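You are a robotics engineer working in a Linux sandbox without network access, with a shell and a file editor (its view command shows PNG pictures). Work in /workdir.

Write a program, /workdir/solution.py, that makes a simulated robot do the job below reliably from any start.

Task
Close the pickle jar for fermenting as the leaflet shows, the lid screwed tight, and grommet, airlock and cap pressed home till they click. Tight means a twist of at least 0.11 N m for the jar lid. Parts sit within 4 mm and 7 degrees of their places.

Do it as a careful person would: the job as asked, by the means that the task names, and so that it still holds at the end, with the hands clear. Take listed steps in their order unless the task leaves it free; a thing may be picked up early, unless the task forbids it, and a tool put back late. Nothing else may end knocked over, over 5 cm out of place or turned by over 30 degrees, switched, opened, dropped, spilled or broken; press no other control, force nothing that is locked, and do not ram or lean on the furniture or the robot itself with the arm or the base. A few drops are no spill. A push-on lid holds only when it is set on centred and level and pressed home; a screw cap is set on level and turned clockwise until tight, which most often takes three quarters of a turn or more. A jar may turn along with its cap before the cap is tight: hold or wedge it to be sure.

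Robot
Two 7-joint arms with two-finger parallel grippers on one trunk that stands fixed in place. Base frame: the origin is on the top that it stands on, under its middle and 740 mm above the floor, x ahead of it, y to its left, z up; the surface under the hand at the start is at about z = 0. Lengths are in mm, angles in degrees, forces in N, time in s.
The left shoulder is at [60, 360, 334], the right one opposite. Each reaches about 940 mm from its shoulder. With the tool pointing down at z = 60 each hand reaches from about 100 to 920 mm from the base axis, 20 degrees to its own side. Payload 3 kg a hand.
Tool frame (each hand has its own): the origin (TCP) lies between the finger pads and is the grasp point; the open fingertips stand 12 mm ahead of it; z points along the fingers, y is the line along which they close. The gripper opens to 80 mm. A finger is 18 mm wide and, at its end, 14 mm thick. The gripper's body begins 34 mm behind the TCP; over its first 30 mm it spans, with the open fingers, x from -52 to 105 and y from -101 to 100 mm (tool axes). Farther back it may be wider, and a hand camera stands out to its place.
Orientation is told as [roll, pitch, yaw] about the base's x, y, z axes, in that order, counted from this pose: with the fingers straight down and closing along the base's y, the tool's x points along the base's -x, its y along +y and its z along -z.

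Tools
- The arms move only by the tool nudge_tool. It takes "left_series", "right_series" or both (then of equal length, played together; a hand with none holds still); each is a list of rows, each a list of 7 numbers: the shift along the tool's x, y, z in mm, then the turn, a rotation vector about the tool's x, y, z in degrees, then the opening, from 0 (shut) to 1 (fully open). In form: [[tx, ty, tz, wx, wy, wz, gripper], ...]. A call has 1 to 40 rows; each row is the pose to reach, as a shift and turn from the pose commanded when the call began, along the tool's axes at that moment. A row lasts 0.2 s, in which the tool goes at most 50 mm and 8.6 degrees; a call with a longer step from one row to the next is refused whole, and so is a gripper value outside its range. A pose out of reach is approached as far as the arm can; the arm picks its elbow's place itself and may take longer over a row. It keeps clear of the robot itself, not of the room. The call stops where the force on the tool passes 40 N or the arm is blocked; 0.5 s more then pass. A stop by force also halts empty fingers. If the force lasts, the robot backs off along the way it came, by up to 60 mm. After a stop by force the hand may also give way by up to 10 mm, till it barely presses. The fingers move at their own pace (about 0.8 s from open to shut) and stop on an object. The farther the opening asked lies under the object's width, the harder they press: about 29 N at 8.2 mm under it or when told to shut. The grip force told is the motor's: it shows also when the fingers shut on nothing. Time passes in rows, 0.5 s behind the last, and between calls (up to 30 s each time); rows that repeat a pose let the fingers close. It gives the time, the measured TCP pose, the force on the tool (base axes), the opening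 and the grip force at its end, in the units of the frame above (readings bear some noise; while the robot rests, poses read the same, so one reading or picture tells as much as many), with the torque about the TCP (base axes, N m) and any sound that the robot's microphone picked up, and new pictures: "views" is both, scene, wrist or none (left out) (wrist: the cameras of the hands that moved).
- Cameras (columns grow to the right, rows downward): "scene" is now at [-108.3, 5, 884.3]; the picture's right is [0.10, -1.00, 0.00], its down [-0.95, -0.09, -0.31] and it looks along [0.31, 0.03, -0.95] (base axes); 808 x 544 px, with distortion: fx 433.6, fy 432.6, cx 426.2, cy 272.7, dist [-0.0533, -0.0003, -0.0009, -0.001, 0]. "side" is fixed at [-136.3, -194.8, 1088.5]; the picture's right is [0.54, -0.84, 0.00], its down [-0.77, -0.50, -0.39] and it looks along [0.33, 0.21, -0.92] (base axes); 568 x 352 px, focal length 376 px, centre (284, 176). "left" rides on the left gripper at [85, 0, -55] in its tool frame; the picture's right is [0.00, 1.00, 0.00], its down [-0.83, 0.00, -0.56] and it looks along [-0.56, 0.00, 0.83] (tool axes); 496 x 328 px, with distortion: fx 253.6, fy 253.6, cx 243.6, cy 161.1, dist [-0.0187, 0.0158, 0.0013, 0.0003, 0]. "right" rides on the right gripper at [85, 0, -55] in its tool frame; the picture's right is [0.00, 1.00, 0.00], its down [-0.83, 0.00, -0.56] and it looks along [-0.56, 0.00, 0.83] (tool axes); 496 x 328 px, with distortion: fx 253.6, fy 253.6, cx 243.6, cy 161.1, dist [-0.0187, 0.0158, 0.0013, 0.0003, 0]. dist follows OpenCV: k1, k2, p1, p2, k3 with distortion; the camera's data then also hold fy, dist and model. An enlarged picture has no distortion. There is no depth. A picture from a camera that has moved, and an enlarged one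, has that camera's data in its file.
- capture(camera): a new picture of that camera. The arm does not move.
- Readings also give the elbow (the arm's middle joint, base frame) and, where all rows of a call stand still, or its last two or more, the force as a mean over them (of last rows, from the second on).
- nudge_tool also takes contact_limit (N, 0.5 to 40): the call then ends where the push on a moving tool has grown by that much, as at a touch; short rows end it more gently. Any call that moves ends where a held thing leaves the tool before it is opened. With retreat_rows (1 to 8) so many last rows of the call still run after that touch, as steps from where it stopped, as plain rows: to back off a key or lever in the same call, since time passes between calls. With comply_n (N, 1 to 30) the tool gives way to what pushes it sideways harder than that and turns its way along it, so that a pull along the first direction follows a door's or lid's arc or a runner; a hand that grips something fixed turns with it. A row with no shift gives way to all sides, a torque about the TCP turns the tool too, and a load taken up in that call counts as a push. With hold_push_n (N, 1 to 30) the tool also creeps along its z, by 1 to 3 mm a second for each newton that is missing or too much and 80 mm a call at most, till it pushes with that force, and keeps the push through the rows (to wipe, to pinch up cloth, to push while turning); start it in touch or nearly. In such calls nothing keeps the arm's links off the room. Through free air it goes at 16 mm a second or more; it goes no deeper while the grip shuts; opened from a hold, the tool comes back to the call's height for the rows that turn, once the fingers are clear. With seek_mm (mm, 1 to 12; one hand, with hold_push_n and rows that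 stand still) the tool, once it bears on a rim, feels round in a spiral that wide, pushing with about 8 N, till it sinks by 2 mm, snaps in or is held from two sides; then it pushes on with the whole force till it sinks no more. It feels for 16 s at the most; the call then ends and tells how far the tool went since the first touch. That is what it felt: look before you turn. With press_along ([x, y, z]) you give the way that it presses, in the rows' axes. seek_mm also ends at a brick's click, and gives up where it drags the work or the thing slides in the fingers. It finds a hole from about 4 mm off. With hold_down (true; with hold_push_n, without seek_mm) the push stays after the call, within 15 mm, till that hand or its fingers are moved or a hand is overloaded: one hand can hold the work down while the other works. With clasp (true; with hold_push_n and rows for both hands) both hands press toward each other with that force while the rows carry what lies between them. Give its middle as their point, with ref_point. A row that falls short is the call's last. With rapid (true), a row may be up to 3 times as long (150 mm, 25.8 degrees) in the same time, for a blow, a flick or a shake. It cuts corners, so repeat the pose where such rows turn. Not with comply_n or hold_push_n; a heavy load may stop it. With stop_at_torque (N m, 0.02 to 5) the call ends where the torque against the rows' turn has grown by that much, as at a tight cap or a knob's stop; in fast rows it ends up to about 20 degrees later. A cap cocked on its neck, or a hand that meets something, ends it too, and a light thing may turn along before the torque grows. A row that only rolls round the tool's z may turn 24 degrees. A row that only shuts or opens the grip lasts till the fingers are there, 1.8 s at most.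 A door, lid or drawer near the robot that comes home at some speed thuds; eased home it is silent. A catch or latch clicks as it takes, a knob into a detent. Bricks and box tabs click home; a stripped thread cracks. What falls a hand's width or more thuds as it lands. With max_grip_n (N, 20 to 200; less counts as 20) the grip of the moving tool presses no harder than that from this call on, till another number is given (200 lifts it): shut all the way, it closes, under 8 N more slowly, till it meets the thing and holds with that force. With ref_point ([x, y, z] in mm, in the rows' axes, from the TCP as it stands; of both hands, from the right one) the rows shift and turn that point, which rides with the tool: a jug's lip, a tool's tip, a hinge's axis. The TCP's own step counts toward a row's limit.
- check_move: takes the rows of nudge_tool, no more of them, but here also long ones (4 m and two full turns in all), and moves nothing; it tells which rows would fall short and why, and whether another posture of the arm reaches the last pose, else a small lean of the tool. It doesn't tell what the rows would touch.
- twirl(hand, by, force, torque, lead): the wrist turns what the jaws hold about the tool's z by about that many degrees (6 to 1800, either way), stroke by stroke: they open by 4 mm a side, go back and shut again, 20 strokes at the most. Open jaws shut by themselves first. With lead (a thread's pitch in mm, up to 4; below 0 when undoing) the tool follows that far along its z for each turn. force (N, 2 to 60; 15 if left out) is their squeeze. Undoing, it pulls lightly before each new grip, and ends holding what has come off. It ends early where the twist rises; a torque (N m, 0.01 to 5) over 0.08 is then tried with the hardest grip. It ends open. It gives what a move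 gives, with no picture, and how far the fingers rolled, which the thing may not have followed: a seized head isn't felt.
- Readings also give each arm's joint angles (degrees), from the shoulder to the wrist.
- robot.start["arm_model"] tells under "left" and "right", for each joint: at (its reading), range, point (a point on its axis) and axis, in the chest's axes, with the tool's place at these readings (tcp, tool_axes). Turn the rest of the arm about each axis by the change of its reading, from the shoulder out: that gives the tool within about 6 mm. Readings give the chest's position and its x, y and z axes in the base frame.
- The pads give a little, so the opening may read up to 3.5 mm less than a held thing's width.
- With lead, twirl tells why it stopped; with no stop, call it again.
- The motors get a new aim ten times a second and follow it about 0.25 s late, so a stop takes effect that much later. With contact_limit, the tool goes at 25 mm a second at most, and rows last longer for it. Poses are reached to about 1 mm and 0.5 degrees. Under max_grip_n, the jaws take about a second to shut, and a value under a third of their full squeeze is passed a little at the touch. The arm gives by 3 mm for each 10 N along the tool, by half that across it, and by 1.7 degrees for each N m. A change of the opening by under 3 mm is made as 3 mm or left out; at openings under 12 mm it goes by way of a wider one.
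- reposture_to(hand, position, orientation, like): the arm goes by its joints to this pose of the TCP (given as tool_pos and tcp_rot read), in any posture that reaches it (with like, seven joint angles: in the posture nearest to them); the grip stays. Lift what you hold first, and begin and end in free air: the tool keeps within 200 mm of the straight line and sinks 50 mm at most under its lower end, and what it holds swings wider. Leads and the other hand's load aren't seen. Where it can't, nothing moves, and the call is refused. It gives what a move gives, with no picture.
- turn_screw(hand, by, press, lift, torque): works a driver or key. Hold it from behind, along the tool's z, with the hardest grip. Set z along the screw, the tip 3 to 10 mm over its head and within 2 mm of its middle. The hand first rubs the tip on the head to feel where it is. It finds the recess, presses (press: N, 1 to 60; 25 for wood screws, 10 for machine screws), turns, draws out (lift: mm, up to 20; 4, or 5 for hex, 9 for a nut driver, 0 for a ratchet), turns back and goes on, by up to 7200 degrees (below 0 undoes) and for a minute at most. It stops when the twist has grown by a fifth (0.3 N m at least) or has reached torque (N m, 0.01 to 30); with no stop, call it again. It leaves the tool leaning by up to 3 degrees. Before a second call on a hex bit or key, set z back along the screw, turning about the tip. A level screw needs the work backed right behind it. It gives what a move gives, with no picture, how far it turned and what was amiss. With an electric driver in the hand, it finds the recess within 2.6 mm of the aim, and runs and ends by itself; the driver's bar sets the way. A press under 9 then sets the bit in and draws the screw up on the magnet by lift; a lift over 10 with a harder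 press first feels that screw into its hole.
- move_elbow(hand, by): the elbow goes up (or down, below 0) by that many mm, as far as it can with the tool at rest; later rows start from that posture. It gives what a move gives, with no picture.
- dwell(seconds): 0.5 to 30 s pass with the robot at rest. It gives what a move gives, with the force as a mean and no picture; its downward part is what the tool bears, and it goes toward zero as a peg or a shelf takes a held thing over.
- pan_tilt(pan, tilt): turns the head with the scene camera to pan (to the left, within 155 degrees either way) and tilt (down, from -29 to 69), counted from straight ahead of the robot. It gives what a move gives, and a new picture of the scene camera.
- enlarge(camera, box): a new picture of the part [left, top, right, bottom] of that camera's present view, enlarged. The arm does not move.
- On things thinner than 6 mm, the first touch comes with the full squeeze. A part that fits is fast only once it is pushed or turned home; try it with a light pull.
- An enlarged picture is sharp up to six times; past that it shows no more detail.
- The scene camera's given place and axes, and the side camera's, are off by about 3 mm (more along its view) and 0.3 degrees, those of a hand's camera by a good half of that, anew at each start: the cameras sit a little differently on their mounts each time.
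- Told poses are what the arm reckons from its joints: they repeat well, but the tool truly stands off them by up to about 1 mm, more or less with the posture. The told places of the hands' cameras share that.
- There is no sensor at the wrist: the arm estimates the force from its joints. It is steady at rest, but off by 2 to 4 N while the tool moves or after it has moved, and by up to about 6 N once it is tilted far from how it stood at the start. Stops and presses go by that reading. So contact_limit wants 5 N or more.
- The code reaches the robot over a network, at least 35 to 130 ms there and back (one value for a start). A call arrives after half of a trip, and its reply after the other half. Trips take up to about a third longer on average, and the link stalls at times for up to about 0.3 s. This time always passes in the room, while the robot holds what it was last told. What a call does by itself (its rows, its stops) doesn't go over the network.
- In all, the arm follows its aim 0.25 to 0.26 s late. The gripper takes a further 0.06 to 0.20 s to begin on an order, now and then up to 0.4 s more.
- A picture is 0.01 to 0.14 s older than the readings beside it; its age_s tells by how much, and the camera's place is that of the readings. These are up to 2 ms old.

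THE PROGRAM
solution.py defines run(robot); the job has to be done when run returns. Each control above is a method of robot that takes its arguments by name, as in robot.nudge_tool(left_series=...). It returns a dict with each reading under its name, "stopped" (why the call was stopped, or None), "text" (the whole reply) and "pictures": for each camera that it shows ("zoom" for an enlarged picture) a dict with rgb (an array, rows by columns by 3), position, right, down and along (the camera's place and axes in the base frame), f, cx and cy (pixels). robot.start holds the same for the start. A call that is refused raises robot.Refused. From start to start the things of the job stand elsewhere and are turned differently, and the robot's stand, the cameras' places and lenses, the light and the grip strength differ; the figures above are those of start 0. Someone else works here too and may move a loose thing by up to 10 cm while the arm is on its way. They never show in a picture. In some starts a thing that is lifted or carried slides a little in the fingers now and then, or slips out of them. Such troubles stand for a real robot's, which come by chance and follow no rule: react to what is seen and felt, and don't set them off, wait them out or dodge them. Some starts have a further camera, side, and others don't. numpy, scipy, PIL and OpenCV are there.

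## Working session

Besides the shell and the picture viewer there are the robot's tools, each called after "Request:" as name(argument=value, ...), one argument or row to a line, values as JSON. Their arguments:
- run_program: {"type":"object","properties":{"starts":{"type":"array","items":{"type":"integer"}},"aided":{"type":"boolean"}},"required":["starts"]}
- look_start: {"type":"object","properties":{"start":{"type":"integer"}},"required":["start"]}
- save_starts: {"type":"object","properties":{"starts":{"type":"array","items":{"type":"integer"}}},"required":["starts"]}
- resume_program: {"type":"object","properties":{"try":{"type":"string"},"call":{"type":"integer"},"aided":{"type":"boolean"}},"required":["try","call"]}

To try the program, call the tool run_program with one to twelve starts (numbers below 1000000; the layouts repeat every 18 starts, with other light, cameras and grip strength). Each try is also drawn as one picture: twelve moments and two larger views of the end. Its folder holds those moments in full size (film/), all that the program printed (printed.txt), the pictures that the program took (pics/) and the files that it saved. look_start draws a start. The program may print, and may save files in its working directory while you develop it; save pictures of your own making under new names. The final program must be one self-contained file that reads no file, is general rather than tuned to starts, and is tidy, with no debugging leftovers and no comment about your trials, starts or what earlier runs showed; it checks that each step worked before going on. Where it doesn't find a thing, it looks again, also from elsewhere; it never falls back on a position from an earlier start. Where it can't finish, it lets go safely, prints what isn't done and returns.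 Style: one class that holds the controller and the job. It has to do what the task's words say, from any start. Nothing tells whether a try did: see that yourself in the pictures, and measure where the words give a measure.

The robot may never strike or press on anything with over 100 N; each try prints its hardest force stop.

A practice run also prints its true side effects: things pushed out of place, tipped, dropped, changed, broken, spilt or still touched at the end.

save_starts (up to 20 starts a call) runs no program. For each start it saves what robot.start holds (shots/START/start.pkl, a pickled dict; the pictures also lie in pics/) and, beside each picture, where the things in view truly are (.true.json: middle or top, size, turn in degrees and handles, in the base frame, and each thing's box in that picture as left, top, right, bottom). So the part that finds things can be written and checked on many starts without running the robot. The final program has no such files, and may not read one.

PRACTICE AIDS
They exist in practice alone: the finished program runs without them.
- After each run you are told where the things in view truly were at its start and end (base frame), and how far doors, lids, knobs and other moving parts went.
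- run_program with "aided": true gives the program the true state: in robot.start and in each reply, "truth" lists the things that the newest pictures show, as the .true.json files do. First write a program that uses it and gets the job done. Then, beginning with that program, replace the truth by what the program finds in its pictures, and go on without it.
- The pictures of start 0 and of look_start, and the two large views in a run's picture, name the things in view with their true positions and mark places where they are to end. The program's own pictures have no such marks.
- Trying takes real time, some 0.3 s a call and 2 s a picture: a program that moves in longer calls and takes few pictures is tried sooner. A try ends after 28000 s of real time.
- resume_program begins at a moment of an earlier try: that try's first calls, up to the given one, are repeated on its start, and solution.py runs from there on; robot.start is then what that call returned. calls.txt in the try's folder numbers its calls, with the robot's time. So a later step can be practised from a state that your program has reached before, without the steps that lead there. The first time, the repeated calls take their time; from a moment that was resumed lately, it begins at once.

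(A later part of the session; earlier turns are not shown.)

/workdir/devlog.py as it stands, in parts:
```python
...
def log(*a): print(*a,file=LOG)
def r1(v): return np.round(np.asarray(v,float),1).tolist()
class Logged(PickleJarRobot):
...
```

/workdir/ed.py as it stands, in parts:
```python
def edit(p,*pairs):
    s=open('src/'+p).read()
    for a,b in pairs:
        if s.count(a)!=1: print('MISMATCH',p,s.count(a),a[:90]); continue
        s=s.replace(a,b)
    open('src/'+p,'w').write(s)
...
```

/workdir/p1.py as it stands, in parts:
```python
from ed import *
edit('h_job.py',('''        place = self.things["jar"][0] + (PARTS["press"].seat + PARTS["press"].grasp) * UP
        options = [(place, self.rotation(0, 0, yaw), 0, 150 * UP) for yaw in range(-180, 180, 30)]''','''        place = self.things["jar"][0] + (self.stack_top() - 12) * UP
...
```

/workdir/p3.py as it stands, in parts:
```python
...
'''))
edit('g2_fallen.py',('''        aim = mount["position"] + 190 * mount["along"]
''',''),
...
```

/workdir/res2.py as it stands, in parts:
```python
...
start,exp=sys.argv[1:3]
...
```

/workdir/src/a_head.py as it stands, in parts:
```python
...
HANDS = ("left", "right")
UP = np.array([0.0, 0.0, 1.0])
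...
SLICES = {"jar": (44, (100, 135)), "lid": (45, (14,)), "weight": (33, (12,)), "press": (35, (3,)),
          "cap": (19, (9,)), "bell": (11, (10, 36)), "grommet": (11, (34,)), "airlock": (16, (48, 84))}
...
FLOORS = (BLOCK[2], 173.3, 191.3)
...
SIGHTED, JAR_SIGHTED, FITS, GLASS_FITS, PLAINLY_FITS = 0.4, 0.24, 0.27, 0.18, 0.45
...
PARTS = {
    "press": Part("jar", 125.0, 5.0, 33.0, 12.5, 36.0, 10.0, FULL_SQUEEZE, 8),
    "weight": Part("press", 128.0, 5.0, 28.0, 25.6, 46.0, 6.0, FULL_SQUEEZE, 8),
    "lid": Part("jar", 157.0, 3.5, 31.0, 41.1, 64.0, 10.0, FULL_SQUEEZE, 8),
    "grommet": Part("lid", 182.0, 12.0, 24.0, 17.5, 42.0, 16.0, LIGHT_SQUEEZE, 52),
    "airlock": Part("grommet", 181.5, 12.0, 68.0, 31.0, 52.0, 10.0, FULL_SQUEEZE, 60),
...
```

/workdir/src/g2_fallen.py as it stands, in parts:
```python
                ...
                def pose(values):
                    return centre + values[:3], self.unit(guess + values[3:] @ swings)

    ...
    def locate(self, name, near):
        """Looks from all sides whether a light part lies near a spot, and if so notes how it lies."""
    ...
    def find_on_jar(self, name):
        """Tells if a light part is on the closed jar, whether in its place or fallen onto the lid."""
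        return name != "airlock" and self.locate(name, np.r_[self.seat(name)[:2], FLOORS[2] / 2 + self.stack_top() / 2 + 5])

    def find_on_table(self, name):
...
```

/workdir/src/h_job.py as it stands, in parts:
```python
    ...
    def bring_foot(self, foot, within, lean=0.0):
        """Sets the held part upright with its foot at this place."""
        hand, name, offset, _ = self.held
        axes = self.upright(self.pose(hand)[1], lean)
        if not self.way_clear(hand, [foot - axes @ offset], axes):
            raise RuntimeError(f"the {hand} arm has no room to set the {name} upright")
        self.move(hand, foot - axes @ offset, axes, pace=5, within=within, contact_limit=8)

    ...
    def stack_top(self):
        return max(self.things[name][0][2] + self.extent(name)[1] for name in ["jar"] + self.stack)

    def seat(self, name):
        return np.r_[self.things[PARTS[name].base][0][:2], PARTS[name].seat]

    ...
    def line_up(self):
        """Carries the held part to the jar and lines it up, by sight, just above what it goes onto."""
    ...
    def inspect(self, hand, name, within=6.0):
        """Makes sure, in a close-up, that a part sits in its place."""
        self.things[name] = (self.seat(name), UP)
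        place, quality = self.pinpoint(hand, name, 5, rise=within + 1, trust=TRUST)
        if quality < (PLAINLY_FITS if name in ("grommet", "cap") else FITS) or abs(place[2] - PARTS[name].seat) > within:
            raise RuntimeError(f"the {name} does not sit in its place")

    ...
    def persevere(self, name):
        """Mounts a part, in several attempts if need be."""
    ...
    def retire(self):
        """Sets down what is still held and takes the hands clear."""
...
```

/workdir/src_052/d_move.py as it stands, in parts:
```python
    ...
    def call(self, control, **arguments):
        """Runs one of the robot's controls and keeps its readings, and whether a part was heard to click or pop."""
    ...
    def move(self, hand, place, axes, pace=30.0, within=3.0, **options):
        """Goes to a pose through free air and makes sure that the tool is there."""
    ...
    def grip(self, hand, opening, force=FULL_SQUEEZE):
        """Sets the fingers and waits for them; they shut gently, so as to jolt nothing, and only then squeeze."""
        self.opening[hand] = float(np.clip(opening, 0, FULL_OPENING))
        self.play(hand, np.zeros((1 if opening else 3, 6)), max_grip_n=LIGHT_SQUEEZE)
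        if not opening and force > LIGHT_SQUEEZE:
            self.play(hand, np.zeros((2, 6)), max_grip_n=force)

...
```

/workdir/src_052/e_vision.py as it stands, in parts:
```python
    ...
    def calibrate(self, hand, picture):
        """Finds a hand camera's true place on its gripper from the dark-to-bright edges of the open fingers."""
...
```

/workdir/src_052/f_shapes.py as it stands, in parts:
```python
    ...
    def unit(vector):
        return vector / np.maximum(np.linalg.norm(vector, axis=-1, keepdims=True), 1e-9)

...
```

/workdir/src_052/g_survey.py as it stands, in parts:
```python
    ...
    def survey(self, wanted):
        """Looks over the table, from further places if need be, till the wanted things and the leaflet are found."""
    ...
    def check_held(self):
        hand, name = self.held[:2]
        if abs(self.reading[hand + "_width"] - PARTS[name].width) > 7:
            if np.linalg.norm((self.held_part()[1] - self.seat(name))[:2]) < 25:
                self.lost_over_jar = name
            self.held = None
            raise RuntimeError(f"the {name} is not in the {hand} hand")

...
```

```bash
cd /workdir && cat src/c_kin.py
```

```text
    # ------------------------------------------------------------------ arm model

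    @staticmethod
    def rotation(roll, pitch, yaw):
        """The tool's axes for an orientation as the robot tells it."""
        return Rotation.from_euler("xyz", [roll, pitch, yaw], degrees=True).as_matrix() @ TOOL_DOWN

    @staticmethod
    def turn(angle):
        """The matrix of a turn about z."""
        return Rotation.from_euler("z", angle, degrees=True).as_matrix()

    @staticmethod
    def beads(start, end, radius):
        """A capsule as a row of balls, each x, y, z, radius."""
        count = 2 + int(np.linalg.norm(np.subtract(end, start)) / (0.8 * radius))
        return np.c_[np.linspace(start, end, count), np.full(count, radius)]

    def frames(self, joints):
        """The frames of the right arm's base, links and tool for each row of joint angles."""
        angles = np.radians(np.atleast_2d(joints) * JOINT_SIGN + JOINT_ZERO)
        frames = np.tile(np.eye(4), (len(angles), 9, 1, 1))
        frames[:, 0, :3, 3] = self.shoulder
        for i, (offset, length, twist) in enumerate(LINKS):
            c, s = np.cos(angles[:, i]), np.sin(angles[:, i])
            ct, st = np.cos(np.radians(twist)), np.sin(np.radians(twist))
            link = frames[:, i + 1].copy()
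            link[:, :3, 0] = np.c_[c, s * ct, s * st]
            link[:, :3, 1] = np.c_[-s, c * ct, c * st]
            link[:, :3, 2:] = [[0, offset], [-st, -length * st], [ct, length * ct]]
            frames[:, i + 1] = frames[:, i] @ link
        frames[:, 8] = frames[:, 7] @ [[-1, 0, 0, 0], [0, -1, 0, 0], [0, 0, 1, WRIST_TO_TCP], [0, 0, 0, 1]]
        return frames

    def tool_pose(self, hand, joints):
        """The tool's place and axes at these joint angles."""
        tool, flip = self.frames(joints)[0, 8], MIRROR[hand]
        return tool[:3, 3] * flip, tool[:3, :3] * np.outer(flip, flip)

    def follow(self, hand, joints, places, axes, rounds):
        """Brings each posture to its pose by least joint motion, as the robot does, and tells which arrive."""
        flip = MIRROR[hand]
        joints, places, axes = np.array(joints, float), places * flip, axes * np.outer(flip, flip)
        for _ in range(rounds):
            frames = self.frames(joints)
            tool = frames[:, 8]
            hinges = frames[:, 1:8, :3, 2] * JOINT_SIGN[:, None]
            levers = (tool[:, None, :3, 3] - frames[:, 1:8, :3, 3]) / 1000
            jacobian = np.concatenate([np.cross(hinges, levers), hinges], axis=2)
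            turn = Rotation.from_matrix(axes @ tool[:, :3, :3].transpose(0, 2, 1)).as_rotvec()
            error = np.c_[(places - tool[:, :3, 3]) / 1000, turn]
            gram = jacobian.transpose(0, 2, 1) @ jacobian + 1e-5 * np.eye(6)
            step = (jacobian @ np.linalg.solve(gram, error[..., None]))[..., 0]
            joints += np.degrees(step / np.maximum(1, np.abs(step).max(axis=1, keepdims=True) / 0.35))
        return joints, np.linalg.norm(error, axis=1) < 0.004

    def bulk(self, hand, joints):
        """The centres of the balls that stand for the arm, for each row of joint angles."""
        frames = self.frames(joints)[..., :3, :].swapaxes(2, 3)
        points = np.c_[self.balls[:, :3], np.ones(len(self.balls))]
        return np.hstack([points[self.ball_frame == i] @ frames[:, i] for i in range(9)]) * MIRROR[hand]

    @staticmethod
    def gap(centres, radii, others, other_radii):
        """The least gap between two sets of balls, for each posture."""
        centres, others = np.float32(centres), np.float32(others)
        distances = centres @ np.swapaxes(-2 * others, -1, -2)
        distances += (centres ** 2).sum(-1)[..., None]
        distances += (others ** 2).sum(-1)[..., None, :]
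        np.sqrt(np.abs(distances, out=distances), out=distances)
        distances -= np.float32(radii)[:, None]
        return (distances.min(axis=1) - other_radii).min(axis=1)

    def room_gap(self, centres, radii, ignore=()):
        """The least gap between balls and the things on the table, for each posture."""
        gaps = np.full(centres.shape[:2], 1000.0)
        for name, (place, axis) in self.things.items():
            if name in ignore:
                continue
            offset = centres - place
            along = offset @ axis
            across = np.sqrt(np.abs(offset ** 2 @ np.ones(3) - along ** 2))
            for radius, *_, height in SHAPES[name][0] if name == "lid" else [self.extent(name)]:
                beyond = np.abs(along - height / 2) - height / 2
                gaps = np.minimum(gaps, np.hypot(np.maximum(across - radius, 0), np.maximum(beyond, 0)))
        for stand, size, taper in ((self.leaflet, LEAFLET, 0.2), (None if "block" in ignore else self.block, BLOCK, 0)):
            if stand is not None:
                x, y, heading = stand
                local = np.abs((centres - [x, y, size[2] / 2]) @ self.turn(heading))
                local[..., 1] += taper * np.clip(centres[..., 2], 0, size[2])
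                gaps = np.minimum(gaps, np.linalg.norm(np.maximum(local - np.divide(size, 2), 0), axis=-1))
        return (gaps - radii).min(axis=1)

    def foot_distance(self, points):
        """How far each point is from the upright axis of the nearer arm's foot."""
        return np.hypot(points[..., 0] - self.shoulder[0], np.abs(points[..., 1]) + self.shoulder[1])

    def fixed_gap(self, centres, radii, ignore):
        """The least gap between balls and all that stands still: the arms' feet, the mast and the things."""
        feet = np.hypot(np.maximum(self.foot_distance(centres) - FOOT_KEEP_OUT[0], 0),
                        np.maximum(centres[..., 2] - FOOT_KEEP_OUT[1], 0))
        return np.min([(feet - radii).min(axis=1) * 2, self.gap(centres, radii, self.mast[:, :3], self.mast[:, 3]),
                       self.room_gap(centres, radii, ignore)], axis=0)

    def link_gap(self, hand, joints):
        """How far each posture keeps the links from the things, the arm off the table and the elbow from straight."""
        centres, radii, frame = self.bulk(hand, joints), self.balls[:, 3], self.ball_frame
        links = (frame >= 3) & (frame < 8)
        gap = self.room_gap(centres[:, links], radii[links])
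        return np.min([np.maximum(gap - POSTURE_DOUBT, (gap - 5) / 3), joints[:, 3] - LEAST_BEND,
                       2 * (centres[..., 2] - radii)[:, frame >= 3].min(axis=1) - 6], axis=0)

    def clearance(self, hand, joints, other_joints, ignore=()):
        """How much room each posture leaves: to the joints' ends, the robot itself and the things about."""
        centres, radii, frame = self.bulk(hand, joints), self.balls[:, 3], self.ball_frame
        other = self.bulk(self.other(hand), other_joints)[0]
        moving, far, near = frame >= 3, frame >= 6, frame <= 2
        padded = radii + np.take(KEEP_OUT, frame)
        between = np.minimum(centres[..., 0] - self.rear, RAILINGS[1] - centres[..., 0])
        margin = np.minimum(joints - self.joint_range[:, 0], self.joint_range[:, 1] - joints).min(axis=1)
        return np.min([
            4 * margin - 8,
            self.gap(centres[:, moving], radii[moving], other, padded),
            self.gap(centres[:, far], radii[far], centres[:, near], padded[near]),
            self.gap(centres[:, frame == 8], radii[frame == 8], centres[:, frame == 5], radii[frame == 5]) + 15,
            self.fixed_gap(centres[:, moving], radii[moving], ignore),
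            self.link_gap(hand, joints),
            (centres[:, moving, 0] - radii[moving]).min(axis=1) - REAR_LIMIT + 20,
            (np.maximum(between, centres[..., 2] - RAILING_HEIGHT) - radii)[:, moving].min(axis=1),
            *(3 * np.abs(joints - dead_end)[:, :4].max(axis=1) - 24 for dead_end in self.dead_ends[hand]),
        ], axis=0)

    def load_gap(self, hand, joints, load, shifts, ignore):
        """How much room a part has, shifted so far from its pose, while the arm carries it in each posture."""
        name, place, axis = load
        points = self.surface(name, place, axis)[::3] + shifts[:, None]
        radii, arm = np.zeros(points.shape[1]), self.ball_frame <= 4
        return np.min([self.gap(points, radii, self.bulk(hand, joints)[:, arm], self.balls[arm, 3]),
                       self.gap(points, radii, self.mast[:, :3], self.mast[:, 3]),
                       self.room_gap(points, radii, ignore) + 5], axis=0)

    @staticmethod
    def finger_balls(opening):
        return np.array([[x, side * (opening / 2 + 7 + flare), z, 7]
                         for side in (-1, 1) for x in (-3, 3) for z, flare in ((6, 0), (-8, 1), (-22, 8))])

    def hand_gap(self, places, axes, opening, ignore):
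        """The room that the hand alone, with its fingers so far open, has at each pose."""
        body, fingers = ((places[:, None] + balls[:, :3] @ axes.swapaxes(1, 2), balls[:, 3])
                         for balls in (self.balls[self.ball_frame == 8], self.finger_balls(opening)))
        return np.min([self.fixed_gap(*fingers, ignore), self.fixed_gap(*body, set(ignore) - {"block"}),
                       2 * (body[0][..., 2] - body[1]).min(axis=1) - 6], axis=0)

    def postures(self, hand, places, axes):
        """Several postures for each pose, with the elbow in different places, and the pose that each reaches."""
        swivels = np.arange(-90, 91, 30)
        index = np.repeat(np.arange(len(places)), len(swivels))
        reach = places[index] * MIRROR[hand] - self.shoulder
        bearing = np.degrees(np.arctan2(reach[:, 1], reach[:, 0]))
        yaw = np.degrees(np.arctan2(-axes[index, 0, 1], axes[index, 1, 1])) * MIRROR[hand][1]
        joints = np.tile([0.0, 25, 0, 125, 0, 30, 0], (len(index), 1))
        joints[:, 2] = np.tile(swivels, len(places))
        joints[:, 0], joints[:, 4], joints[:, 6] = bearing - joints[:, 2], -joints[:, 2] / 2, bearing - yaw
        joints, reached = self.follow(hand, joints, places[index], axes[index], 25)
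        middle = self.joint_range.mean(axis=1)
        joints = (joints - middle + 180) % 360 - 180 + middle
        reached &= ((joints > self.joint_range[:, 0]) & (joints < self.joint_range[:, 1])).all(axis=1)
        # From a wrist that is bent backward, the robot finds no way into other postures with a part in the hand.
        reached &= joints[:, 5] > 0
        return joints[reached], index[reached]

    def plan(self, hands, options, opening=0.0, ignore=(), load=None, wrist_spare=0.0):
        """Ranks ways of reaching one of the options (place, axes, cost, way out) from travel height.

        Each plan names the hand, its posture at the top of the approach and how the other arm is parked.
        """
        places, axes, costs, ways_out = (np.array(column) for column in zip(*options))
        # Each further attempt favours other options, so that it sees and takes things from another side.
        costs = costs + np.random.default_rng(self.attempt).uniform(0, 12 * bool(self.attempt), len(costs))
        spare = self.hand_gap(places, axes, opening, ignore)
        usable = np.argsort(costs - np.minimum(spare, AMPLE) + 1e3 * (spare <= 0))[:min(150, (spare > 0).sum())]
        plans = []
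        for hand in hands if len(usable) else ():
            joints, index = self.postures(hand, places[usable], axes[usable])
            wrist = np.abs(joints[:, 6] - self.joint_range[6].mean())
            joints, index, wrist = (a[wrist < 160 - wrist_spare] for a in (joints, usable[index], wrist))
            for heading in PARK_HEADINGS if len(index) else ():
                effort = costs[index] + 0.03 * np.abs(joints[:, 4]) + 0.01 * wrist
                effort = effort + (0 if self.parked[self.other(hand)] == heading else 3)
                room = np.minimum(self.clearance(hand, joints, np.array([-heading, *PARKED]), ignore), spare[index])
                best = np.argsort(effort - np.minimum(room, AMPLE) + 1e3 * (room <= 0))[:min(14, (room > 0).sum())]
                if len(best):
                    plans += self.trace(hand, heading, joints[best], places[index[best]], axes[index[best]],
                                        ways_out[index[best]], room[best], effort[best], opening, ignore, load)
        return sorted(plans, key=lambda plan: -plan["score"])

    def trace(self, hand, heading, joints, places, axes, ways_out, room, effort, opening, ignore, load):
        """Follows each posture from its pose back up to travel height, straight or slanting."""
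        pick = np.repeat(np.arange(len(joints)), len(SLANTS))
        slants = np.tile(SLANTS @ np.eye(3)[:2], (len(joints), 1))
        joints, places, axes, room = joints[pick], places[pick], axes[pick], room[pick]
        lifts, hovers = places + LIFT * UP, places + ways_out[pick]
        tops = hovers + slants
        tops[:, 2] = np.maximum(hovers[:, 2], TRAVEL_HEIGHT)
        parked = np.array([-heading, *PARKED])
        for stops in np.r_[np.linspace(lifts, hovers, 3), np.linspace(hovers, tops, 9)[1:]]:
            joints, reached = self.follow(hand, joints, stops, axes, 3)
            room = np.where(reached, np.minimum(room, self.clearance(hand, joints, parked, ignore)), -1)
            room = np.minimum(room, self.hand_gap(stops, axes, opening, ignore))
            if load:
                room = np.minimum(room, self.load_gap(hand, joints, load, stops - places, ignore))
        scores = np.minimum(room, AMPLE) - effort[pick] - 0.02 * np.linalg.norm(slants, axis=1)
        return [dict(hand=hand, park=heading, joints=joints[i], top=tops[i], hover=hovers[i], place=places[i],
                     axes=axes[i], room=room[i], score=scores[i]) for i in np.flatnonzero(room > 0)]
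```

```bash
cd /workdir && cat > /tmp/x.py <<'E'
from ed import *
edit('g2_fallen.py',('''        return name != "airlock" and self.locate(name, np.r_[self.seat(name)[:2], FLOORS[2] / 2 + self.stack_top() / 2 + 5])
''','''        near = np.r_[self.seat(name)[:2], (FLOORS[2] + self.stack_top()) / 2 + 5]
        return name != "airlock" and self.locate(name, near)
'''))
edit('h_job.py',('''        if quality < (PLAINLY_FITS if name in ("grommet", "cap") else FITS) or abs(place[2] - PARTS[name].seat) > within:
''','''        enough = PLAINLY_FITS if name in ("grommet", "cap") else FITS
        if quality < enough or abs(place[2] - PARTS[name].seat) > within:
'''))
E
PYTHONPATH=. python3 /tmp/x.py
cat > e7.py <<'E'
_ins=Logged.insert; DROPPED=[]
def ins(j,name):
    if name=='grommet' and not DROPPED:
        DROPPED.append(name); hand=j.held[0]; w=j.reading[hand+'_width']
        rng=np.random.default_rng([int(abs(x)*7) for x in j.things['jar'][0]])
        j.line_up()
        r=[12,15,33][int(rng.integers(3))]
        axes=j.pose(hand)[1]; d=j.unit(axes[:,0]*[1,1,0])*rng.choice([-1,1])
        log('   DROP at',r,r1(d))
        j.bring_foot(np.r_[j.seat(name)[:2],j.stack_top()+1.5-10*(r>30)]+r*d,1)
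        j.grip(hand,w+14); j.call('dwell',seconds=2); j.grip(hand,50)
        j.move(hand,j.pose(hand)[0]+40*UP,axes); log('   DROPPED',name); j.check_held()
    return _ins(j,name)
Logged.insert=ins
def run(robot):
    j=Logged(robot); t0=time.time()
    try:
        for hand in HANDS: j.calibrate(hand, robot.start["pictures"][hand])
        j.survey(SLICES)
        for name in ('lid','grommet'):
            j.persevere(name); j.done.append(name); print(name,'ok',j.attempt,j.clicked)
        j.retire()
    except Exception: log(traceback.format_exc()); print(traceback.format_exc()[-300:])
    print('real',round(time.time()-t0),'attempts',j.tries,len(j.heard))
E
sh mk.sh e7.py && python3 -c "import solution"
```

```text
(no output)
```

Request:
run_program(
  starts=[0,3,7,11],
  aided=true,
)

```text
start 0: the program ran to its end; ended at 1374 s after 660 calls; force stops 0; side effects: none; picture: runs/055_start0/film.png
truly, at the start (base frame, mm): pickle jar middle [163.0, -6.0, 85.0], turned -72.0 degrees; pickle press middle [198.0, 158.0, 20.0], turned -67.0 degrees; stoneware weight middle [103.0, -149.0, 15.0], turned -62.0 degrees; airlock bell middle [226.0, 256.0, 22.0], turned -84.0 degrees; jar lid middle [82.0, 215.0, 17.0], turned -102.0 degrees; rubber grommet middle [239.0, -144.0, 29.0], turned -74.0 degrees; airlock middle [256.0, -204.0, 49.0], turned -74.0 degrees; dust cap middle [-1.0, -196.0, 7.0], turned -63.0 degrees; leaflet middle [444.0, 295.0, 133.0], turned -97.0 degrees; parts block middle [248.0, -175.0, 14.0], turned -74.0 degrees
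truly, at the end (base frame, mm): pickle jar middle [163.0, -5.0, 85.0], turned -72.0 degrees; pickle press middle [198.0, 158.0, 20.0], turned -67.0 degrees; stoneware weight middle [103.0, -149.0, 15.0], turned -62.0 degrees; airlock bell middle [226.0, 256.0, 22.0], turned -84.0 degrees; jar lid middle [163.0, -5.0, 174.0], turned 113.0 degrees; rubber grommet middle [163.0, -5.0, 192.0], turned 19.0 degrees; airlock middle [256.0, -204.0, 49.0], turned -74.0 degrees; dust cap middle [-1.0, -196.0, 7.0], turned -63.0 degrees; parts block middle [248.0, -175.0, 14.0], turned -74.0 degrees
lid ok 1 False
grommet ok 4 True
real 3628 attempts ['lid', 'grommet', 'grommet', 'grommet', 'grommet'] 1

start 3: the program ran to its end; ended at 363 s after 198 calls; force stops 0; side effects: none; picture: runs/055_start3/film.png
truly, at the start (base frame, mm): pickle jar middle [140.0, 48.0, 85.0], turned -72.0 degrees; pickle press middle [248.0, 177.0, 20.0], turned -100.0 degrees; stoneware weight middle [185.0, -183.0, 15.0], turned -102.0 degrees; airlock bell middle [256.0, 333.0, 22.0], turned -62.0 degrees; jar lid middle [13.0, 197.0, 17.0], turned -108.0 degrees; rubber grommet middle [282.0, -107.0, 29.0], turned -67.0 degrees; airlock middle [307.0, -164.0, 49.0], turned -67.0 degrees; dust cap middle [58.0, -163.0, 7.0], turned -64.0 degrees; parts block middle [295.0, -137.0, 14.0], turned -67.0 degrees; leaflet middle [424.0, 283.0, 133.0], turned -92.0 degrees
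truly, at the end (base frame, mm): pickle jar middle [135.0, 47.0, 85.0], turned -73.0 degrees; pickle press middle [248.0, 177.0, 20.0], turned -100.0 degrees; stoneware weight middle [185.0, -183.0, 15.0], turned -102.0 degrees; airlock bell middle [256.0, 333.0, 22.0], turned -62.0 degrees; jar lid middle [135.0, 47.0, 174.0], turned 138.0 degrees; rubber grommet middle [135.0, 47.0, 192.0], turned -156.0 degrees; airlock middle [307.0, -164.0, 49.0], turned -67.0 degrees; dust cap middle [58.0, -163.0, 7.0], turned -64.0 degrees
lid ok 1 False
grommet ok 1 True
real 1098 attempts ['lid', 'grommet'] 1

start 7: the program ran to its end; ended at 306 s after 172 calls; force stops 0; side effects: none; picture: runs/055_start7/film.png
truly, at the start (base frame, mm): pickle jar middle [229.0, 28.0, 85.0], turned -102.0 degrees; pickle press middle [224.0, 167.0, 20.0], turned -89.0 degrees; stoneware weight middle [145.0, -97.0, 15.0], turned -79.0 degrees; airlock bell middle [138.0, 247.0, 22.0], turned -92.0 degrees; jar lid middle [53.0, 183.0, 17.0], turned -107.0 degrees; rubber grommet middle [282.0, -114.0, 29.0], turned -106.0 degrees; airlock middle [265.0, -174.0, 49.0], turned -106.0 degrees; dust cap middle [-10.0, -231.0, 7.0], turned -59.0 degrees; leaflet middle [422.0, 408.0, 133.0], turned -96.0 degrees
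truly, at the end (base frame, mm): pickle jar middle [229.0, 27.0, 85.0], turned -98.0 degrees; pickle press middle [224.0, 167.0, 20.0], turned -89.0 degrees; stoneware weight middle [145.0, -97.0, 15.0], turned -79.0 degrees; airlock bell middle [138.0, 247.0, 22.0], turned -92.0 degrees; jar lid middle [229.0, 27.0, 174.0], turned 88.0 degrees; rubber grommet middle [229.0, 27.0, 192.0], turned 109.0 degrees; airlock middle [265.0, -174.0, 49.0], turned -106.0 degrees; dust cap middle [-10.0, -231.0, 7.0], turned -59.0 degrees; parts block middle [273.0, -145.0, 14.0], turned -106.0 degrees
lid ok 0 False
grommet ok 1 True
real 898 attempts ['grommet'] 1

start 11: the program ran to its end; ended at 406 s after 221 calls; force stops 0; side effects: none; picture: runs/055_start11/film.png
truly, at the start (base frame, mm): pickle jar middle [139.0, 13.0, 85.0], turned -110.0 degrees; pickle press middle [262.0, 139.0, 20.0], turned -118.0 degrees; stoneware weight middle [192.0, -204.0, 15.0], turned -88.0 degrees; airlock bell middle [286.0, 302.0, 22.0], turned -109.0 degrees; jar lid middle [98.0, 205.0, 17.0], turned -85.0 degrees; rubber grommet middle [331.0, -78.0, 29.0], turned -77.0 degrees; airlock middle [345.0, -139.0, 49.0], turned -77.0 degrees; dust cap middle [115.0, -172.0, 7.0], turned -106.0 degrees; leaflet middle [521.0, 240.0, 133.0], turned -92.0 degrees; parts block middle [338.0, -110.0, 14.0], turned -77.0 degrees
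truly, at the end (base frame, mm): pickle jar middle [138.0, 12.0, 85.0], turned -109.0 degrees; pickle press middle [262.0, 139.0, 20.0], turned -118.0 degrees; stoneware weight middle [192.0, -204.0, 15.0], turned -88.0 degrees; airlock bell middle [286.0, 302.0, 22.0], turned -109.0 degrees; jar lid middle [138.0, 12.0, 174.0], turned 136.0 degrees; rubber grommet middle [138.0, 12.0, 192.0], turned -85.0 degrees; airlock middle [345.0, -139.0, 49.0], turned -77.0 degrees; dust cap middle [115.0, -172.0, 7.0], turned -106.0 degrees
lid ok 0 False
grommet ok 1 True
real 1136 attempts ['grommet'] 1
```

```bash
cd /workdir && for s in 0 3 7 11; do echo "=== $s"; grep -E "^==|!!|LOCATE|SIL|DROP|SLANT" runs/055_start$s/log.txt | cut -c1-170 | head -70; done
```

```text
=== 0
== survey
== mount lid
== pick_up lid
== set_down
!! set_down RuntimeError('the right hand does not get where it should (stopped in row 12 (right hand): the held thing left the tool; the commanded pose is now the measure
!! mount RuntimeError('the right hand does not get where it should (stopped in row 12 (right hand): the held thing left the tool; the commanded pose is now the measured o
== recover lid
== survey
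== mount lid
== pick_up lid
== insert lid
== screw_lid left
== inspect left lid
== mount grommet
== pick_up grommet
   DROP at 15 [0.5, 0.9, -0.0]
   DROPPED grommet
!! mount RuntimeError('the grommet is not in the left hand')
== recover grommet
== survey
   SIL054 grommet 4 views [168.9, 9.4, 200.9] [169.1, 9.7, 202.3] tilt 1 q 0.76
   LOCATE grommet False [161.4, -5.6, 200.9] [169.0, 10.0, 201.0] 0
   SIL058 grommet 3 views [62.5, 15.0, 103.5] [64.7, 16.7, 99.1] tilt 151 q 0.72
   LOCATE grommet False [75.0, 17.5, 66.0] [169.0, 10.0, 201.0] 0
   SIL063 grommet 4 views [62.5, -5.0, 108.5] [64.1, -14.9, 98.6] tilt 161 q 0.60
   LOCATE grommet False [77.5, -17.5, 66.0] [169.0, 10.0, 201.0] 0
   SIL067 grommet 3 views [587.5, -47.5, -26.0] [587.5, -47.5, -26.0] tilt 73 q 0.00
   LOCATE grommet False [637.5, 2.5, 24.0] [169.0, 10.0, 201.0] 0
== mount grommet
== tamp grommet
== inspect left grommet
== inspect left grommet
!! inspect RuntimeError('the grommet does not sit in its place')
!! mount RuntimeError('the grommet does not sit in its place')
== recover grommet
== survey
   SIL083 grommet 4 views [170.6, 10.9, 200.9] [169.5, 11.3, 202.2] tilt 7 q 0.76
   LOCATE grommet False [160.6, -6.6, 200.9] [170.0, 11.0, 201.0] 0
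   SIL087 grommet 3 views [65.0, -32.5, 93.5] [63.6, -24.3, 83.1] tilt 69 q 0.73
   LOCATE grommet False [75.0, 17.5, 66.0] [170.0, 11.0, 201.0] 0
   SIL092 grommet 4 views [62.5, -10.0, 101.0] [64.5, -15.4, 98.5] tilt 157 q 0.69
   LOCATE grommet False [77.5, -17.5, 66.0] [170.0, 11.0, 201.0] 0
   SIL096 grommet 3 views [590.0, -47.5, -26.0] [590.0, -47.5, -26.0] tilt 73 q 0.00
   LOCATE grommet False [640.0, 2.5, 24.0] [170.0, 11.0, 201.0] 0
== mount grommet
== tamp grommet
== inspect left grommet
!! inspect RuntimeError('the grommet does not sit in its place')
!! tamp RuntimeError('the grommet does not sit in its place')
!! mount RuntimeError('the grommet does not sit in its place')
== recover grommet
== survey
   SIL114 grommet 4 views [170.9, 10.0, 200.9] [169.5, 11.6, 202.4] tilt 0 q 0.59
   LOCATE grommet False [163.4, -7.5, 200.9] [170.0, 11.0, 201.0] 0
   SIL118 grommet 3 views [62.5, 7.5, 103.5] [65.0, 15.7, 99.1] tilt 153 q 0.71
   LOCATE grommet True [75.0, 17.5, 66.0] tilt 153 err [-104.1, 4.8, -100.1] tilt 0
== mount grommet
== pick_up grommet
== drag_out grommet
!! drag_out RuntimeError('no hand can reach the grommet')
!! pick_up RuntimeError('no hand can reach the grommet')
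!! mount RuntimeError('no hand can reach the grommet')
== recover grommet
== survey
   SIL136 grommet 4 views [170.9, 10.0, 200.9] [169.8, 11.2, 202.4] tilt 4 q 0.72
   LOCATE grommet True [163.4, -7.5, 200.9] tilt 0 err [-0.2, 0.2, -0.6] tilt 0
== mount grommet
== pick_up grommet
== insert grommet
== tamp grommet
=== 3
== survey
== mount lid
== pick_up lid
== insert lid
   SLANT 20 lean 0
   SLANT 20 lean 0
   SLANT 21 lean 0
== screw_lid right
!! screw_lid RuntimeError('the lid is not in the right hand')
!! mount RuntimeError('the lid is not in the right hand')
== recover lid
== survey
== mount lid
== screw_lid right
== inspect right lid
== mount grommet
== pick_up grommet
   DROP at 33 [-0.5, 0.9, 0.0]
!! mount RuntimeError("the right hand does not get where it should (stopped in row 8 (right hand): the force on the tool changed by as much as was asked; the commanded po
== recover grommet
== survey
== mount grommet
== insert grommet
== tamp grommet
== inspect right grommet
== inspect right grommet
== retire
=== 7
== survey
== mount lid
== pick_up lid
== insert lid
== screw_lid right
== inspect right lid
== mount grommet
== pick_up grommet
   DROP at 33 [0.3, -1.0, 0.0]
!! mount RuntimeError("the right hand does not get where it should (stopped in row 9 (right hand): the force on the tool changed by as much as was asked; the commanded po
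== recover grommet
== survey
== mount grommet
== insert grommet
== tamp grommet
== inspect right grommet
== inspect right grommet
== retire
=== 11
== survey
== mount lid
== pick_up lid
== insert lid
== screw_lid right
== inspect right lid
== mount grommet
== pick_up grommet
   DROP at 15 [0.5, -0.9, -0.0]
   DROPPED grommet
!! mount RuntimeError('the grommet is not in the right hand')
== recover grommet
== survey
   SIL044 grommet 4 views [146.5, -0.3, 200.9] [148.0, -0.8, 202.3] tilt 1 q 0.79
   LOCATE grommet True [141.5, 14.7, 200.9] tilt 0 err [-0.0, 0.2, -0.7] tilt 0
== mount grommet
== pick_up grommet
== insert grommet
== tamp grommet
== inspect right grommet
== inspect right grommet
== retire
```

```bash
cd /workdir && awk '/== insert lid/{f=1} f{print} /== recover lid/{if(f)exit}' runs/055_start3/log.txt | cut -c1-260 | head -70
```

```text
== insert lid
  73.7 nudge r [12.5, 199.0, 101.6] [0.0, 0.0, 100.0] F [-0.6, -1.1, -0.2] Mz -0.04 w 40.7 31.9   
  76.1 nudge r [73.1, 140.0, 399.2] [0.3, 0.0, 100.0] F [-0.7, -0.2, -0.4] Mz 0.11 w 40.5 31.2   
   REFUSED reposture_to it found no way there; nothing moved
   REFUSED reposture_to it found no way there; nothing moved
   REFUSED reposture_to it found no way there; nothing moved
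   REFUSED reposture_to it found no way there; nothing moved
   REFUSED reposture_to it found no way there; nothing moved
   REFUSED reposture_to it found no way there; nothing moved
  80.7 repos r [136.0, 52.0, 400.3] [0.1, -0.4, 165.0] F [0.1, -0.4, 0.0] Mz -0.04 w 40.5 31.2   ['the left upper arm leant on something, up to 16 N']
   plan ('right', 'park', 50.0, 'room', 28, [79.4, -25.0, 0.1, 134.2, 0.2, 70.8, -85.6])
  82.7 nudge r [136.1, 52.3, 255.1] [-0.1, -0.1, 165.0] F [-0.3, -0.3, -1.2] Mz 0.25 w 40.5 30.8   
   FIT016 lid [148.0, 49.2, 218.0] moved [11.7, -3.1, -5.7] lean 20.0 q 0.47 err [1.3, -0.3, -0.1] tilt 21
   FIT017 jar [140.4, 47.5, 0.0] moved [4.4, -4.5, 0.0] lean 0.0 q 0.44 err [0.4, -0.5, 0.0] tilt 0
   SLANT 20 lean 0
  85.3 nudge r [141.5, 47.5, 240.3] [0.2, -20.0, 164.8] F [0.0, -1.4, -0.2] Mz 0.21 w 40.5 31.6  {'contact_limit': 8} 
   FIT018 jar [139.7, 48.0, 0.0] moved [-0.7, 0.5, 0.0] lean 0.0 q 0.33 err [-0.3, 0.0, 0.0] tilt 0
   SLANT 20 lean 0
  87.1 nudge r [141.7, 47.5, 223.2] [0.0, -20.3, 164.9] F [-0.2, -0.9, 0.1] Mz 0.16 w 40.5 31.7  {'contact_limit': 8} 
   FIT019 jar [140.2, 47.4, 0.0] moved [0.4, -0.6, 0.0] lean 0.0 q 0.29 err [0.2, -0.6, 0.0] tilt 0
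   FIT020 lid [140.7, 47.8, 184.2] moved [0.3, -0.1, 0.1] lean 0.5 q 0.54 err [1.6, -1.2, -0.8] tilt 1
   SLANT 21 lean 0
  88.8 nudge r [141.2, 47.0, 211.3] [-0.2, -20.8, 165.1] F [-0.4, -1.2, -0.3] Mz 0.27 w 40.5 31.4  {'contact_limit': 8} 
  89.6 nudge r [141.0, 47.0, 212.1] [-0.2, -20.8, 165.1] F [-0.4, -1.1, -0.7] Mz 0.22 w 40.5 31.2  {'contact_limit': 8} 
  90.4 nudge r [141.0, 47.0, 211.8] [0.1, -20.9, 164.6] F [-0.8, -1.3, -0.4] Mz 0.2 w 40.5 31.6  {'contact_limit': 8} 
  91.1 nudge r [141.0, 47.1, 211.8] [0.1, -20.9, 164.6] F [-0.5, -1.3, -0.4] Mz 0.2 w 40.5 31.2  {'contact_limit': 8} 
  93.2 nudge r [141.7, 47.5, 202.5] [0.0, -21.0, 164.7] F [-0.7, -1.8, 1.4] Mz 0.14 w 40.5 31.2  {'contact_limit': 6.0} [": the force on the tool changed by as much as was asked; the commanded pose now lies on the row's line, as far"]
== screw_lid right
  95.5 nudge r [141.0, 46.9, 200.4] [2.8, -20.9, 156.1] F [-0.7, -5.2, 0.9] Mz -0.01 w 40.5 31.6  {'comply_n': 2.5, 'hold_push_n': 18.0, 'stop_at_torque': 0.3} [': the torque grew by the amount asked; the commanded pose is now the measured one']
  99.4 nudge r [138.6, 46.1, 197.9] [8.3, -17.2, 130.8] F [-0.3, -3.5, 1.4] Mz 0.13 w 41.4 32.9  {'comply_n': 2.5, 'hold_push_n': 23.400000000000002, 'stop_at_torque': 0.39} [': the torque grew by the amount asked; the commanded pose is now the measured one']
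 100.3 nudge r [138.8, 46.5, 198.2] [8.7, -17.2, 130.7] F [-0.6, -0.7, 1.3] Mz 0.1 w 51.3 0.1  {'max_grip_n': 20} 
 101.5 nudge r [138.7, 45.9, 223.8] [8.2, -17.3, 130.7] F [-0.4, -0.9, -0.4] Mz 0.06 w 51.5 0.0   
 103.2 nudge r [138.9, 46.4, 223.1] [0.4, -20.9, 164.4] F [-1.0, -0.7, -0.3] Mz 0.22 w 51.5 0.1   
   FIT021 lid [137.7, 45.6, 162.4] moved [-2.5, -1.8, 3.1] lean 0.0 q 0.59 err [1.7, -1.4, -0.6] tilt 0
 107.1 nudge r [137.5, 45.4, 207.1] [-21.0, 0.3, -105.2] F [0.3, -1.9, -0.1] Mz 0.16 w 51.7 0.5   
 108.3 nudge r [137.8, 45.5, 204.4] [-20.9, 0.2, -105.2] F [0.0, -0.3, 0.5] Mz 0.19 w 51.5 0.0  {'contact_limit': 8} [": the force on the tool changed by as much as was asked; the commanded pose now lies on the row's line, as far"]
 113.4 nudge r [138.5, 45.2, 204.0] [-20.8, 0.2, -105.0] F [2.9, -3.2, -0.6] Mz 0.1 w 38.8 1.4  {'max_grip_n': 20} 
 116.8 nudge r [139.9, 46.5, 208.9] [-21.1, 0.4, -105.3] F [4.3, -1.6, 12.0] Mz 0.09 w 14.1 17.5  {'max_grip_n': 20} 
 118.2 nudge r [141.6, 47.4, 213.5] [-20.9, 0.5, -105.3] F [7.1, -2.5, 21.6] Mz 0.03 w 0.0 25.3  {'max_grip_n': 200} 
!! screw_lid RuntimeError('the lid is not in the right hand')
!! mount RuntimeError('the lid is not in the right hand')
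== recover lid
```

```bash
cd /workdir && awk '/DROPPED grommet/{f=1} f{print}' runs/055_start0/log.txt | grep -E "FIT|==|!!" | cut -c1-200 | head -40; echo; awk '/== set_down/{f=1} f{print} /== recover lid/{if(f)exit}' runs/055_start0/log.txt | cut -c1-260 | head -30
```

```text
!! mount RuntimeError('the grommet is not in the left hand')
== recover grommet
== survey
== mount grommet
   FIT068 lid [162.6, -4.3, 157.0] moved [1.2, 1.3, 0.0] lean 0.0 q 0.54 err [-0.4, 0.7, 0.0] tilt 0
== tamp grommet
   FIT069 lid [162.6, -4.6, 157.0] moved [-0.1, -0.3, 0.0] lean 0.0 q 0.54 err [-0.4, 0.4, 0.0] tilt 0
== inspect left grommet
   FIT070 grommet [169.1, 9.3, 190.5] moved [6.5, 13.9, 8.5] lean 0.0 q 0.69 err [0.1, -0.7, -1.0] tilt 0
== inspect left grommet
   FIT071 grommet [169.5, 11.1, 190.5] moved [6.9, 15.7, 8.5] lean 0.0 q 0.69 err [-0.5, 0.1, -1.0] tilt 0
!! inspect RuntimeError('the grommet does not sit in its place')
!! mount RuntimeError('the grommet does not sit in its place')
== recover grommet
== survey
== mount grommet
   FIT097 lid [162.8, -4.3, 157.0] moved [2.2, 2.3, 0.0] lean 0.0 q 0.51 err [-0.2, 0.7, 0.0] tilt 0
== tamp grommet
   FIT098 lid [162.4, -4.5, 157.0] moved [-0.4, -0.1, 0.0] lean 0.0 q 0.53 err [-0.6, 0.5, 0.0] tilt 0
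== inspect left grommet
   FIT099 grommet [167.6, -9.3, 166.5] moved [5.2, -4.8, -15.5] lean 0.0 q 0.00 err [-2.4, -20.3, -25.0] tilt 0
!! inspect RuntimeError('the grommet does not sit in its place')
!! tamp RuntimeError('the grommet does not sit in its place')
!! mount RuntimeError('the grommet does not sit in its place')
== recover grommet
== survey
== mount grommet
== pick_up grommet
== drag_out grommet
!! drag_out RuntimeError('no hand can reach the grommet')
!! pick_up RuntimeError('no hand can reach the grommet')
!! mount RuntimeError('no hand can reach the grommet')
== recover grommet
== survey
== mount grommet
== pick_up grommet
   FIT139 grommet [169.5, 10.9, 190.9] moved [-0.3, -0.3, 0.0] lean 0.0 q 0.73 err [-0.5, -0.1, -0.6] tilt 0
   FIT140 grommet [169.4, 10.9, 190.9] moved [-0.1, 0.0, 0.0] lean 0.0 q 0.61 err [-0.6, -0.1, -0.6] tilt 0
   FIT141 grommet [169.1, 11.0, 217.2] moved [0.0, 0.0, 0.2] lean 0.2 q 0.35 err [-0.9, -1.0, -0.3] tilt 0
== insert grommet

== set_down
  98.8 nudge r [89.6, 204.8, 102.0] [0.1, -15.0, 130.0] F [-1.5, -0.6, 0.8] Mz 0.02 w 40.5 28.0   
 101.2 nudge r [89.5, 204.7, 400.3] [0.1, -15.0, 130.0] F [0.8, -0.5, 0.0] Mz 0.19 w 40.3 27.6   
 104.6 repos r [419.8, -79.5, 400.1] [-0.1, -14.5, 120.0] F [-0.6, -1.0, -1.1] Mz 0.25 w 40.0 26.5   
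   plan ('right', 'park', 110.0, 'room', 59, [-26.3, -30.8, 49.0, 127.4, 37.6, 80.1, -110.9])
 107.8 nudge r [419.1, -79.1, 108.8] [0.2, -14.6, 120.0] F [0.7, -1.2, -1.4] Mz 0.16 w 0.0 20.4 [-83, -21, 121, 142, 57, 40, -129]  [': the held thing left the tool; the commanded pose is now the measured one']
!! set_down RuntimeError('the right hand does not get where it should (stopped in row 12 (right hand): the held thing left the tool; the commanded pose is now the measured one)')
!! mount RuntimeError('the right hand does not get where it should (stopped in row 12 (right hand): the held thing left the tool; the commanded pose is now the measured one)')
== recover lid
```

```bash
cd /workdir && grep -l -E "leant|rammed|struck" runs/*/log.txt | wc -l; ls runs/*/log.txt | wc -l; grep -E "leant|rammed|struck" runs/*/log.txt | sed -E 's/ F \[.*w [0-9.]+ [0-9.]+//' | cut -c1-220 | tail -40; grep -c REFUSED runs/05*/log.txt | tail -30
```

```text
3
145
runs/019_start31/log.txt: 528.7 nudge r [342.2, -17.0, 104.4] [-0.2, -0.4, 119.8]  ['the right forearm leant on something, up to 27 N', ': the arm was blocked (forearm on something outside); the commanded pose is now the
runs/019_start32/log.txt: 259.9 nudge l [-6.9, 310.3, 399.2] [0.4, 43.8, -129.9]  ['the left upper arm leant on something, up to 12 N']
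runs/019_start32/log.txt: 264.3 repos l [379.5, -135.6, 397.1] [-1.1, 50.8, -90.0]  ['the left upper arm leant on something, up to 9 N']
runs/019_start32/log.txt: 319.9 nudge l [394.8, -151.5, 61.1] [-0.3, 71.6, -105.5] {'contact_limit': 8} ['the left upper arm leant on something, up to 124 N', 'hardest press of base, trunk or arm so far: 122 N', ': the a
runs/019_start32/log.txt: 321.3 nudge l [398.3, -145.2, 102.8] [-0.4, 51.5, -105.4]  ['the left upper arm leant on something, up to 22 N', 'hardest press of base, trunk or arm so far: 122 N']
runs/055_start3/log.txt:  80.7 repos r [136.0, 52.0, 400.3] [0.1, -0.4, 165.0]   ['the left upper arm leant on something, up to 16 N']
runs/050_start103/log.txt:13
runs/050_start104/log.txt:0
runs/050_start110/log.txt:8
runs/050_start112/log.txt:16
runs/050_start113/log.txt:0
runs/050_start114/log.txt:10
runs/050_start115/log.txt:24
runs/050_start116/log.txt:7
runs/050_start117/log.txt:2
runs/050_start118/log.txt:19
runs/050_start119/log.txt:12
runs/050_start131/log.txt:0
runs/051_start12/log.txt:234
runs/051_start16/log.txt:12
runs/051_start7/log.txt:853
runs/051_start9/log.txt:0
runs/054_start1011/log.txt:2
runs/055_start0/log.txt:0
runs/055_start11/log.txt:0
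runs/055_start3/log.txt:6
runs/055_start7/log.txt:1
```

```bash
cd /workdir && sed -n 1,45p runs/055_start3/log.txt | cut -c1-230; ls runs/052_start1003; sed -n 1,5p runs/052_start1003/calls.txt
```

```text
== survey
   5.3 nudge r [498.4, -206.4, 400.5] [0.0, 0.0, -0.1] F [-0.5, -0.5, -0.8] Mz 0.03 w 80.0 0.0   
   6.1 nudge l [610.5, 146.1, 400.5] [0.0, 0.0, 0.0] F [0.0, 0.5, -1.5] Mz -0.18 w 80.0 0.2   
   8.2 repos l [382.7, 478.3, 763.7] [-0.3, -0.2, 19.7] F [0.6, -0.7, 0.2] Mz -0.02 w 80.0 0.0   
  10.3 repos r [269.1, -229.8, 466.2] [0.0, 33.8, 0.0] F [-0.5, -1.6, 0.0] Mz 0.0 w 80.0 0.0   
   plan ('right', 'park', 20.0, 'room', 78, [63.4, -43.3, -30.5, 132.0, 3.1, 112.4, 45.4])
  16.2 repos r [269.5, 230.1, 465.6] [0.0, 34.0, 0.0] F [-0.2, -2.4, 0.4] Mz 0.03 w 80.0 0.1   
   plan ('right', 'park', 20.0, 'room', 29, [18.2, 38.1, 66.4, 69.9, -0.9, 98.7, 80.9])
   search jar 6 [136.0, 52.0, 0.0] 0.42 err [-4.0, 4.0, 0.0] tilt 0
   search jar 4 [136.0, 44.0, 0.0] 0.39 err [-4.0, -4.0, 0.0] tilt 0
   search lid 4 [12.0, 200.0, 0.0] 0.74 err [-1.0, 3.0, 0.0] tilt 0
   search weight 4 [184.0, -180.0, 0.0] 0.76 err [-1.0, 3.0, -0.5] tilt 0
   search press 4 [248.0, 176.0, 0.0] 0.77 err [0.0, -1.0, 0.0] tilt 0
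   search cap 4 [57.5, -162.5, 0.0] 0.78 err [-0.5, 0.5, -0.5] tilt 0
   search bell 4 [257.5, 335.0, 0.0] 0.66 err [1.5, 2.0, -0.5] tilt 0
   search grommet 4 [280.0, -107.5, 19.0] 0.73 err [-2.0, -0.5, -0.5] tilt 0
   search airlock 4 [305.0, -162.5, 8.0] 0.64 err [-2.0, 1.5, 0.0] tilt 0
  28.9 repos r [383.9, -477.0, 763.5] [-0.1, 0.0, -20.0] F [-0.7, -1.0, -0.3] Mz 0.11 w 80.0 0.0   
  32.0 repos l [488.9, 260.4, 465.7] [0.0, 34.0, 0.1] F [-0.3, -0.4, 1.5] Mz -0.07 w 80.0 0.1   
   plan ('left', 'park', 20.0, 'room', 56, [-70.1, 10.5, 86.4, 95.5, 0.1, 116.3, 19.3])
   search jar 9 [136.0, 52.0, 0.0] 0.45 err [-4.0, 4.0, 0.0] tilt 0
   search jar 7 [136.0, 52.0, 0.0] 0.42 err [-4.0, 4.0, 0.0] tilt 0
   search lid 7 [12.0, 200.0, 0.0] 0.75 err [-1.0, 3.0, 0.0] tilt 0
   search weight 7 [184.0, -180.0, 0.0] 0.79 err [-1.0, 3.0, -0.5] tilt 0
   search press 7 [248.0, 176.0, 0.0] 0.81 err [0.0, -1.0, 0.0] tilt 0
   search cap 7 [57.5, -162.5, 0.0] 0.80 err [-0.5, 0.5, -0.5] tilt 0
   search bell 7 [255.0, 335.0, 0.0] 0.66 err [-1.0, 2.0, -0.5] tilt 0
   search grommet 7 [282.5, -107.5, 19.0] 0.74 err [0.5, -0.5, -0.5] tilt 0
   search airlock 7 [307.5, -162.5, 8.0] 0.71 err [0.5, 1.5, 0.0] tilt 0
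== mount lid
== pick_up lid
  49.3 repos l [280.7, 623.7, 763.9] [0.0, 0.1, 50.0] F [0.3, -0.6, -0.1] Mz -0.08 w 80.0 0.1   
  53.4 repos r [72.6, 140.0, 400.3] [-0.1, 0.0, 100.0] F [0.1, -0.8, 0.2] Mz 0.07 w 80.0 0.0   
   plan ('right', 'park', 50.0, 'room', 13, [-22.6, 23.9, 119.7, 119.6, -21.5, 73.9, 5.6])
  55.4 nudge r [72.7, 140.1, 400.1] [0.0, 0.0, 100.0] F [0.1, -0.7, 0.2] Mz 0.07 w 64.0 0.1  {'max_grip_n': 20} 
  58.5 nudge r [11.3, 200.0, 100.9] [-0.1, 0.1, 100.0] F [-0.9, -2.0, 0.6] Mz 0.11 w 64.0 0.0   
   FIT012 lid [13.8, 195.8, 0.0] moved [1.8, -4.2, 0.0] lean 0.0 q 0.63 err [0.8, -1.2, 0.0] tilt 0
  60.1 nudge r [13.8, 195.6, 57.0] [-0.1, 0.0, 100.0] F [0.4, -0.7, 0.2] Mz 0.16 w 64.0 0.0   
   FIT013 lid [13.5, 195.9, 0.0] moved [-0.3, 0.0, 0.0] lean 0.0 q 0.58 err [0.5, -1.1, 0.0] tilt 0
  62.2 nudge r [13.7, 196.1, 30.9] [-0.1, 0.0, 100.0] F [-0.9, -1.6, -0.3] Mz 0.13 w 64.0 0.1  {'contact_limit': 8} 
  64.4 nudge r [13.6, 196.1, 30.8] [0.0, 0.0, 100.0] F [-1.0, -1.6, -0.3] Mz 0.13 w 40.9 19.4  {'max_grip_n': 20} 
  65.3 nudge r [13.6, 196.1, 30.8] [0.0, 0.0, 100.0] F [-1.4, -1.7, -0.4] Mz 0.13 w 40.7 32.5  {'max_grip_n': 200} 
  66.9 nudge r [13.7, 196.2, 56.5] [0.0, 0.0, 100.0] F [-0.5, -1.0, -0.8] Mz 0.11 w 40.7 32.4   
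   FIT014 lid [13.7, 195.9, 25.1] moved [-0.0, 0.0, -0.6] lean 0.2 q 0.50 err [0.7, -2.0, 0.1] tilt 0
== insert lid
calls.txt
film
film.png
pics
printed.txt
solution.py
1 1.4 s capture
2 1.5 s capture
3 5.3 s nudge_tool
4 6.9 s nudge_tool
5 9.0 s reposture_to
```

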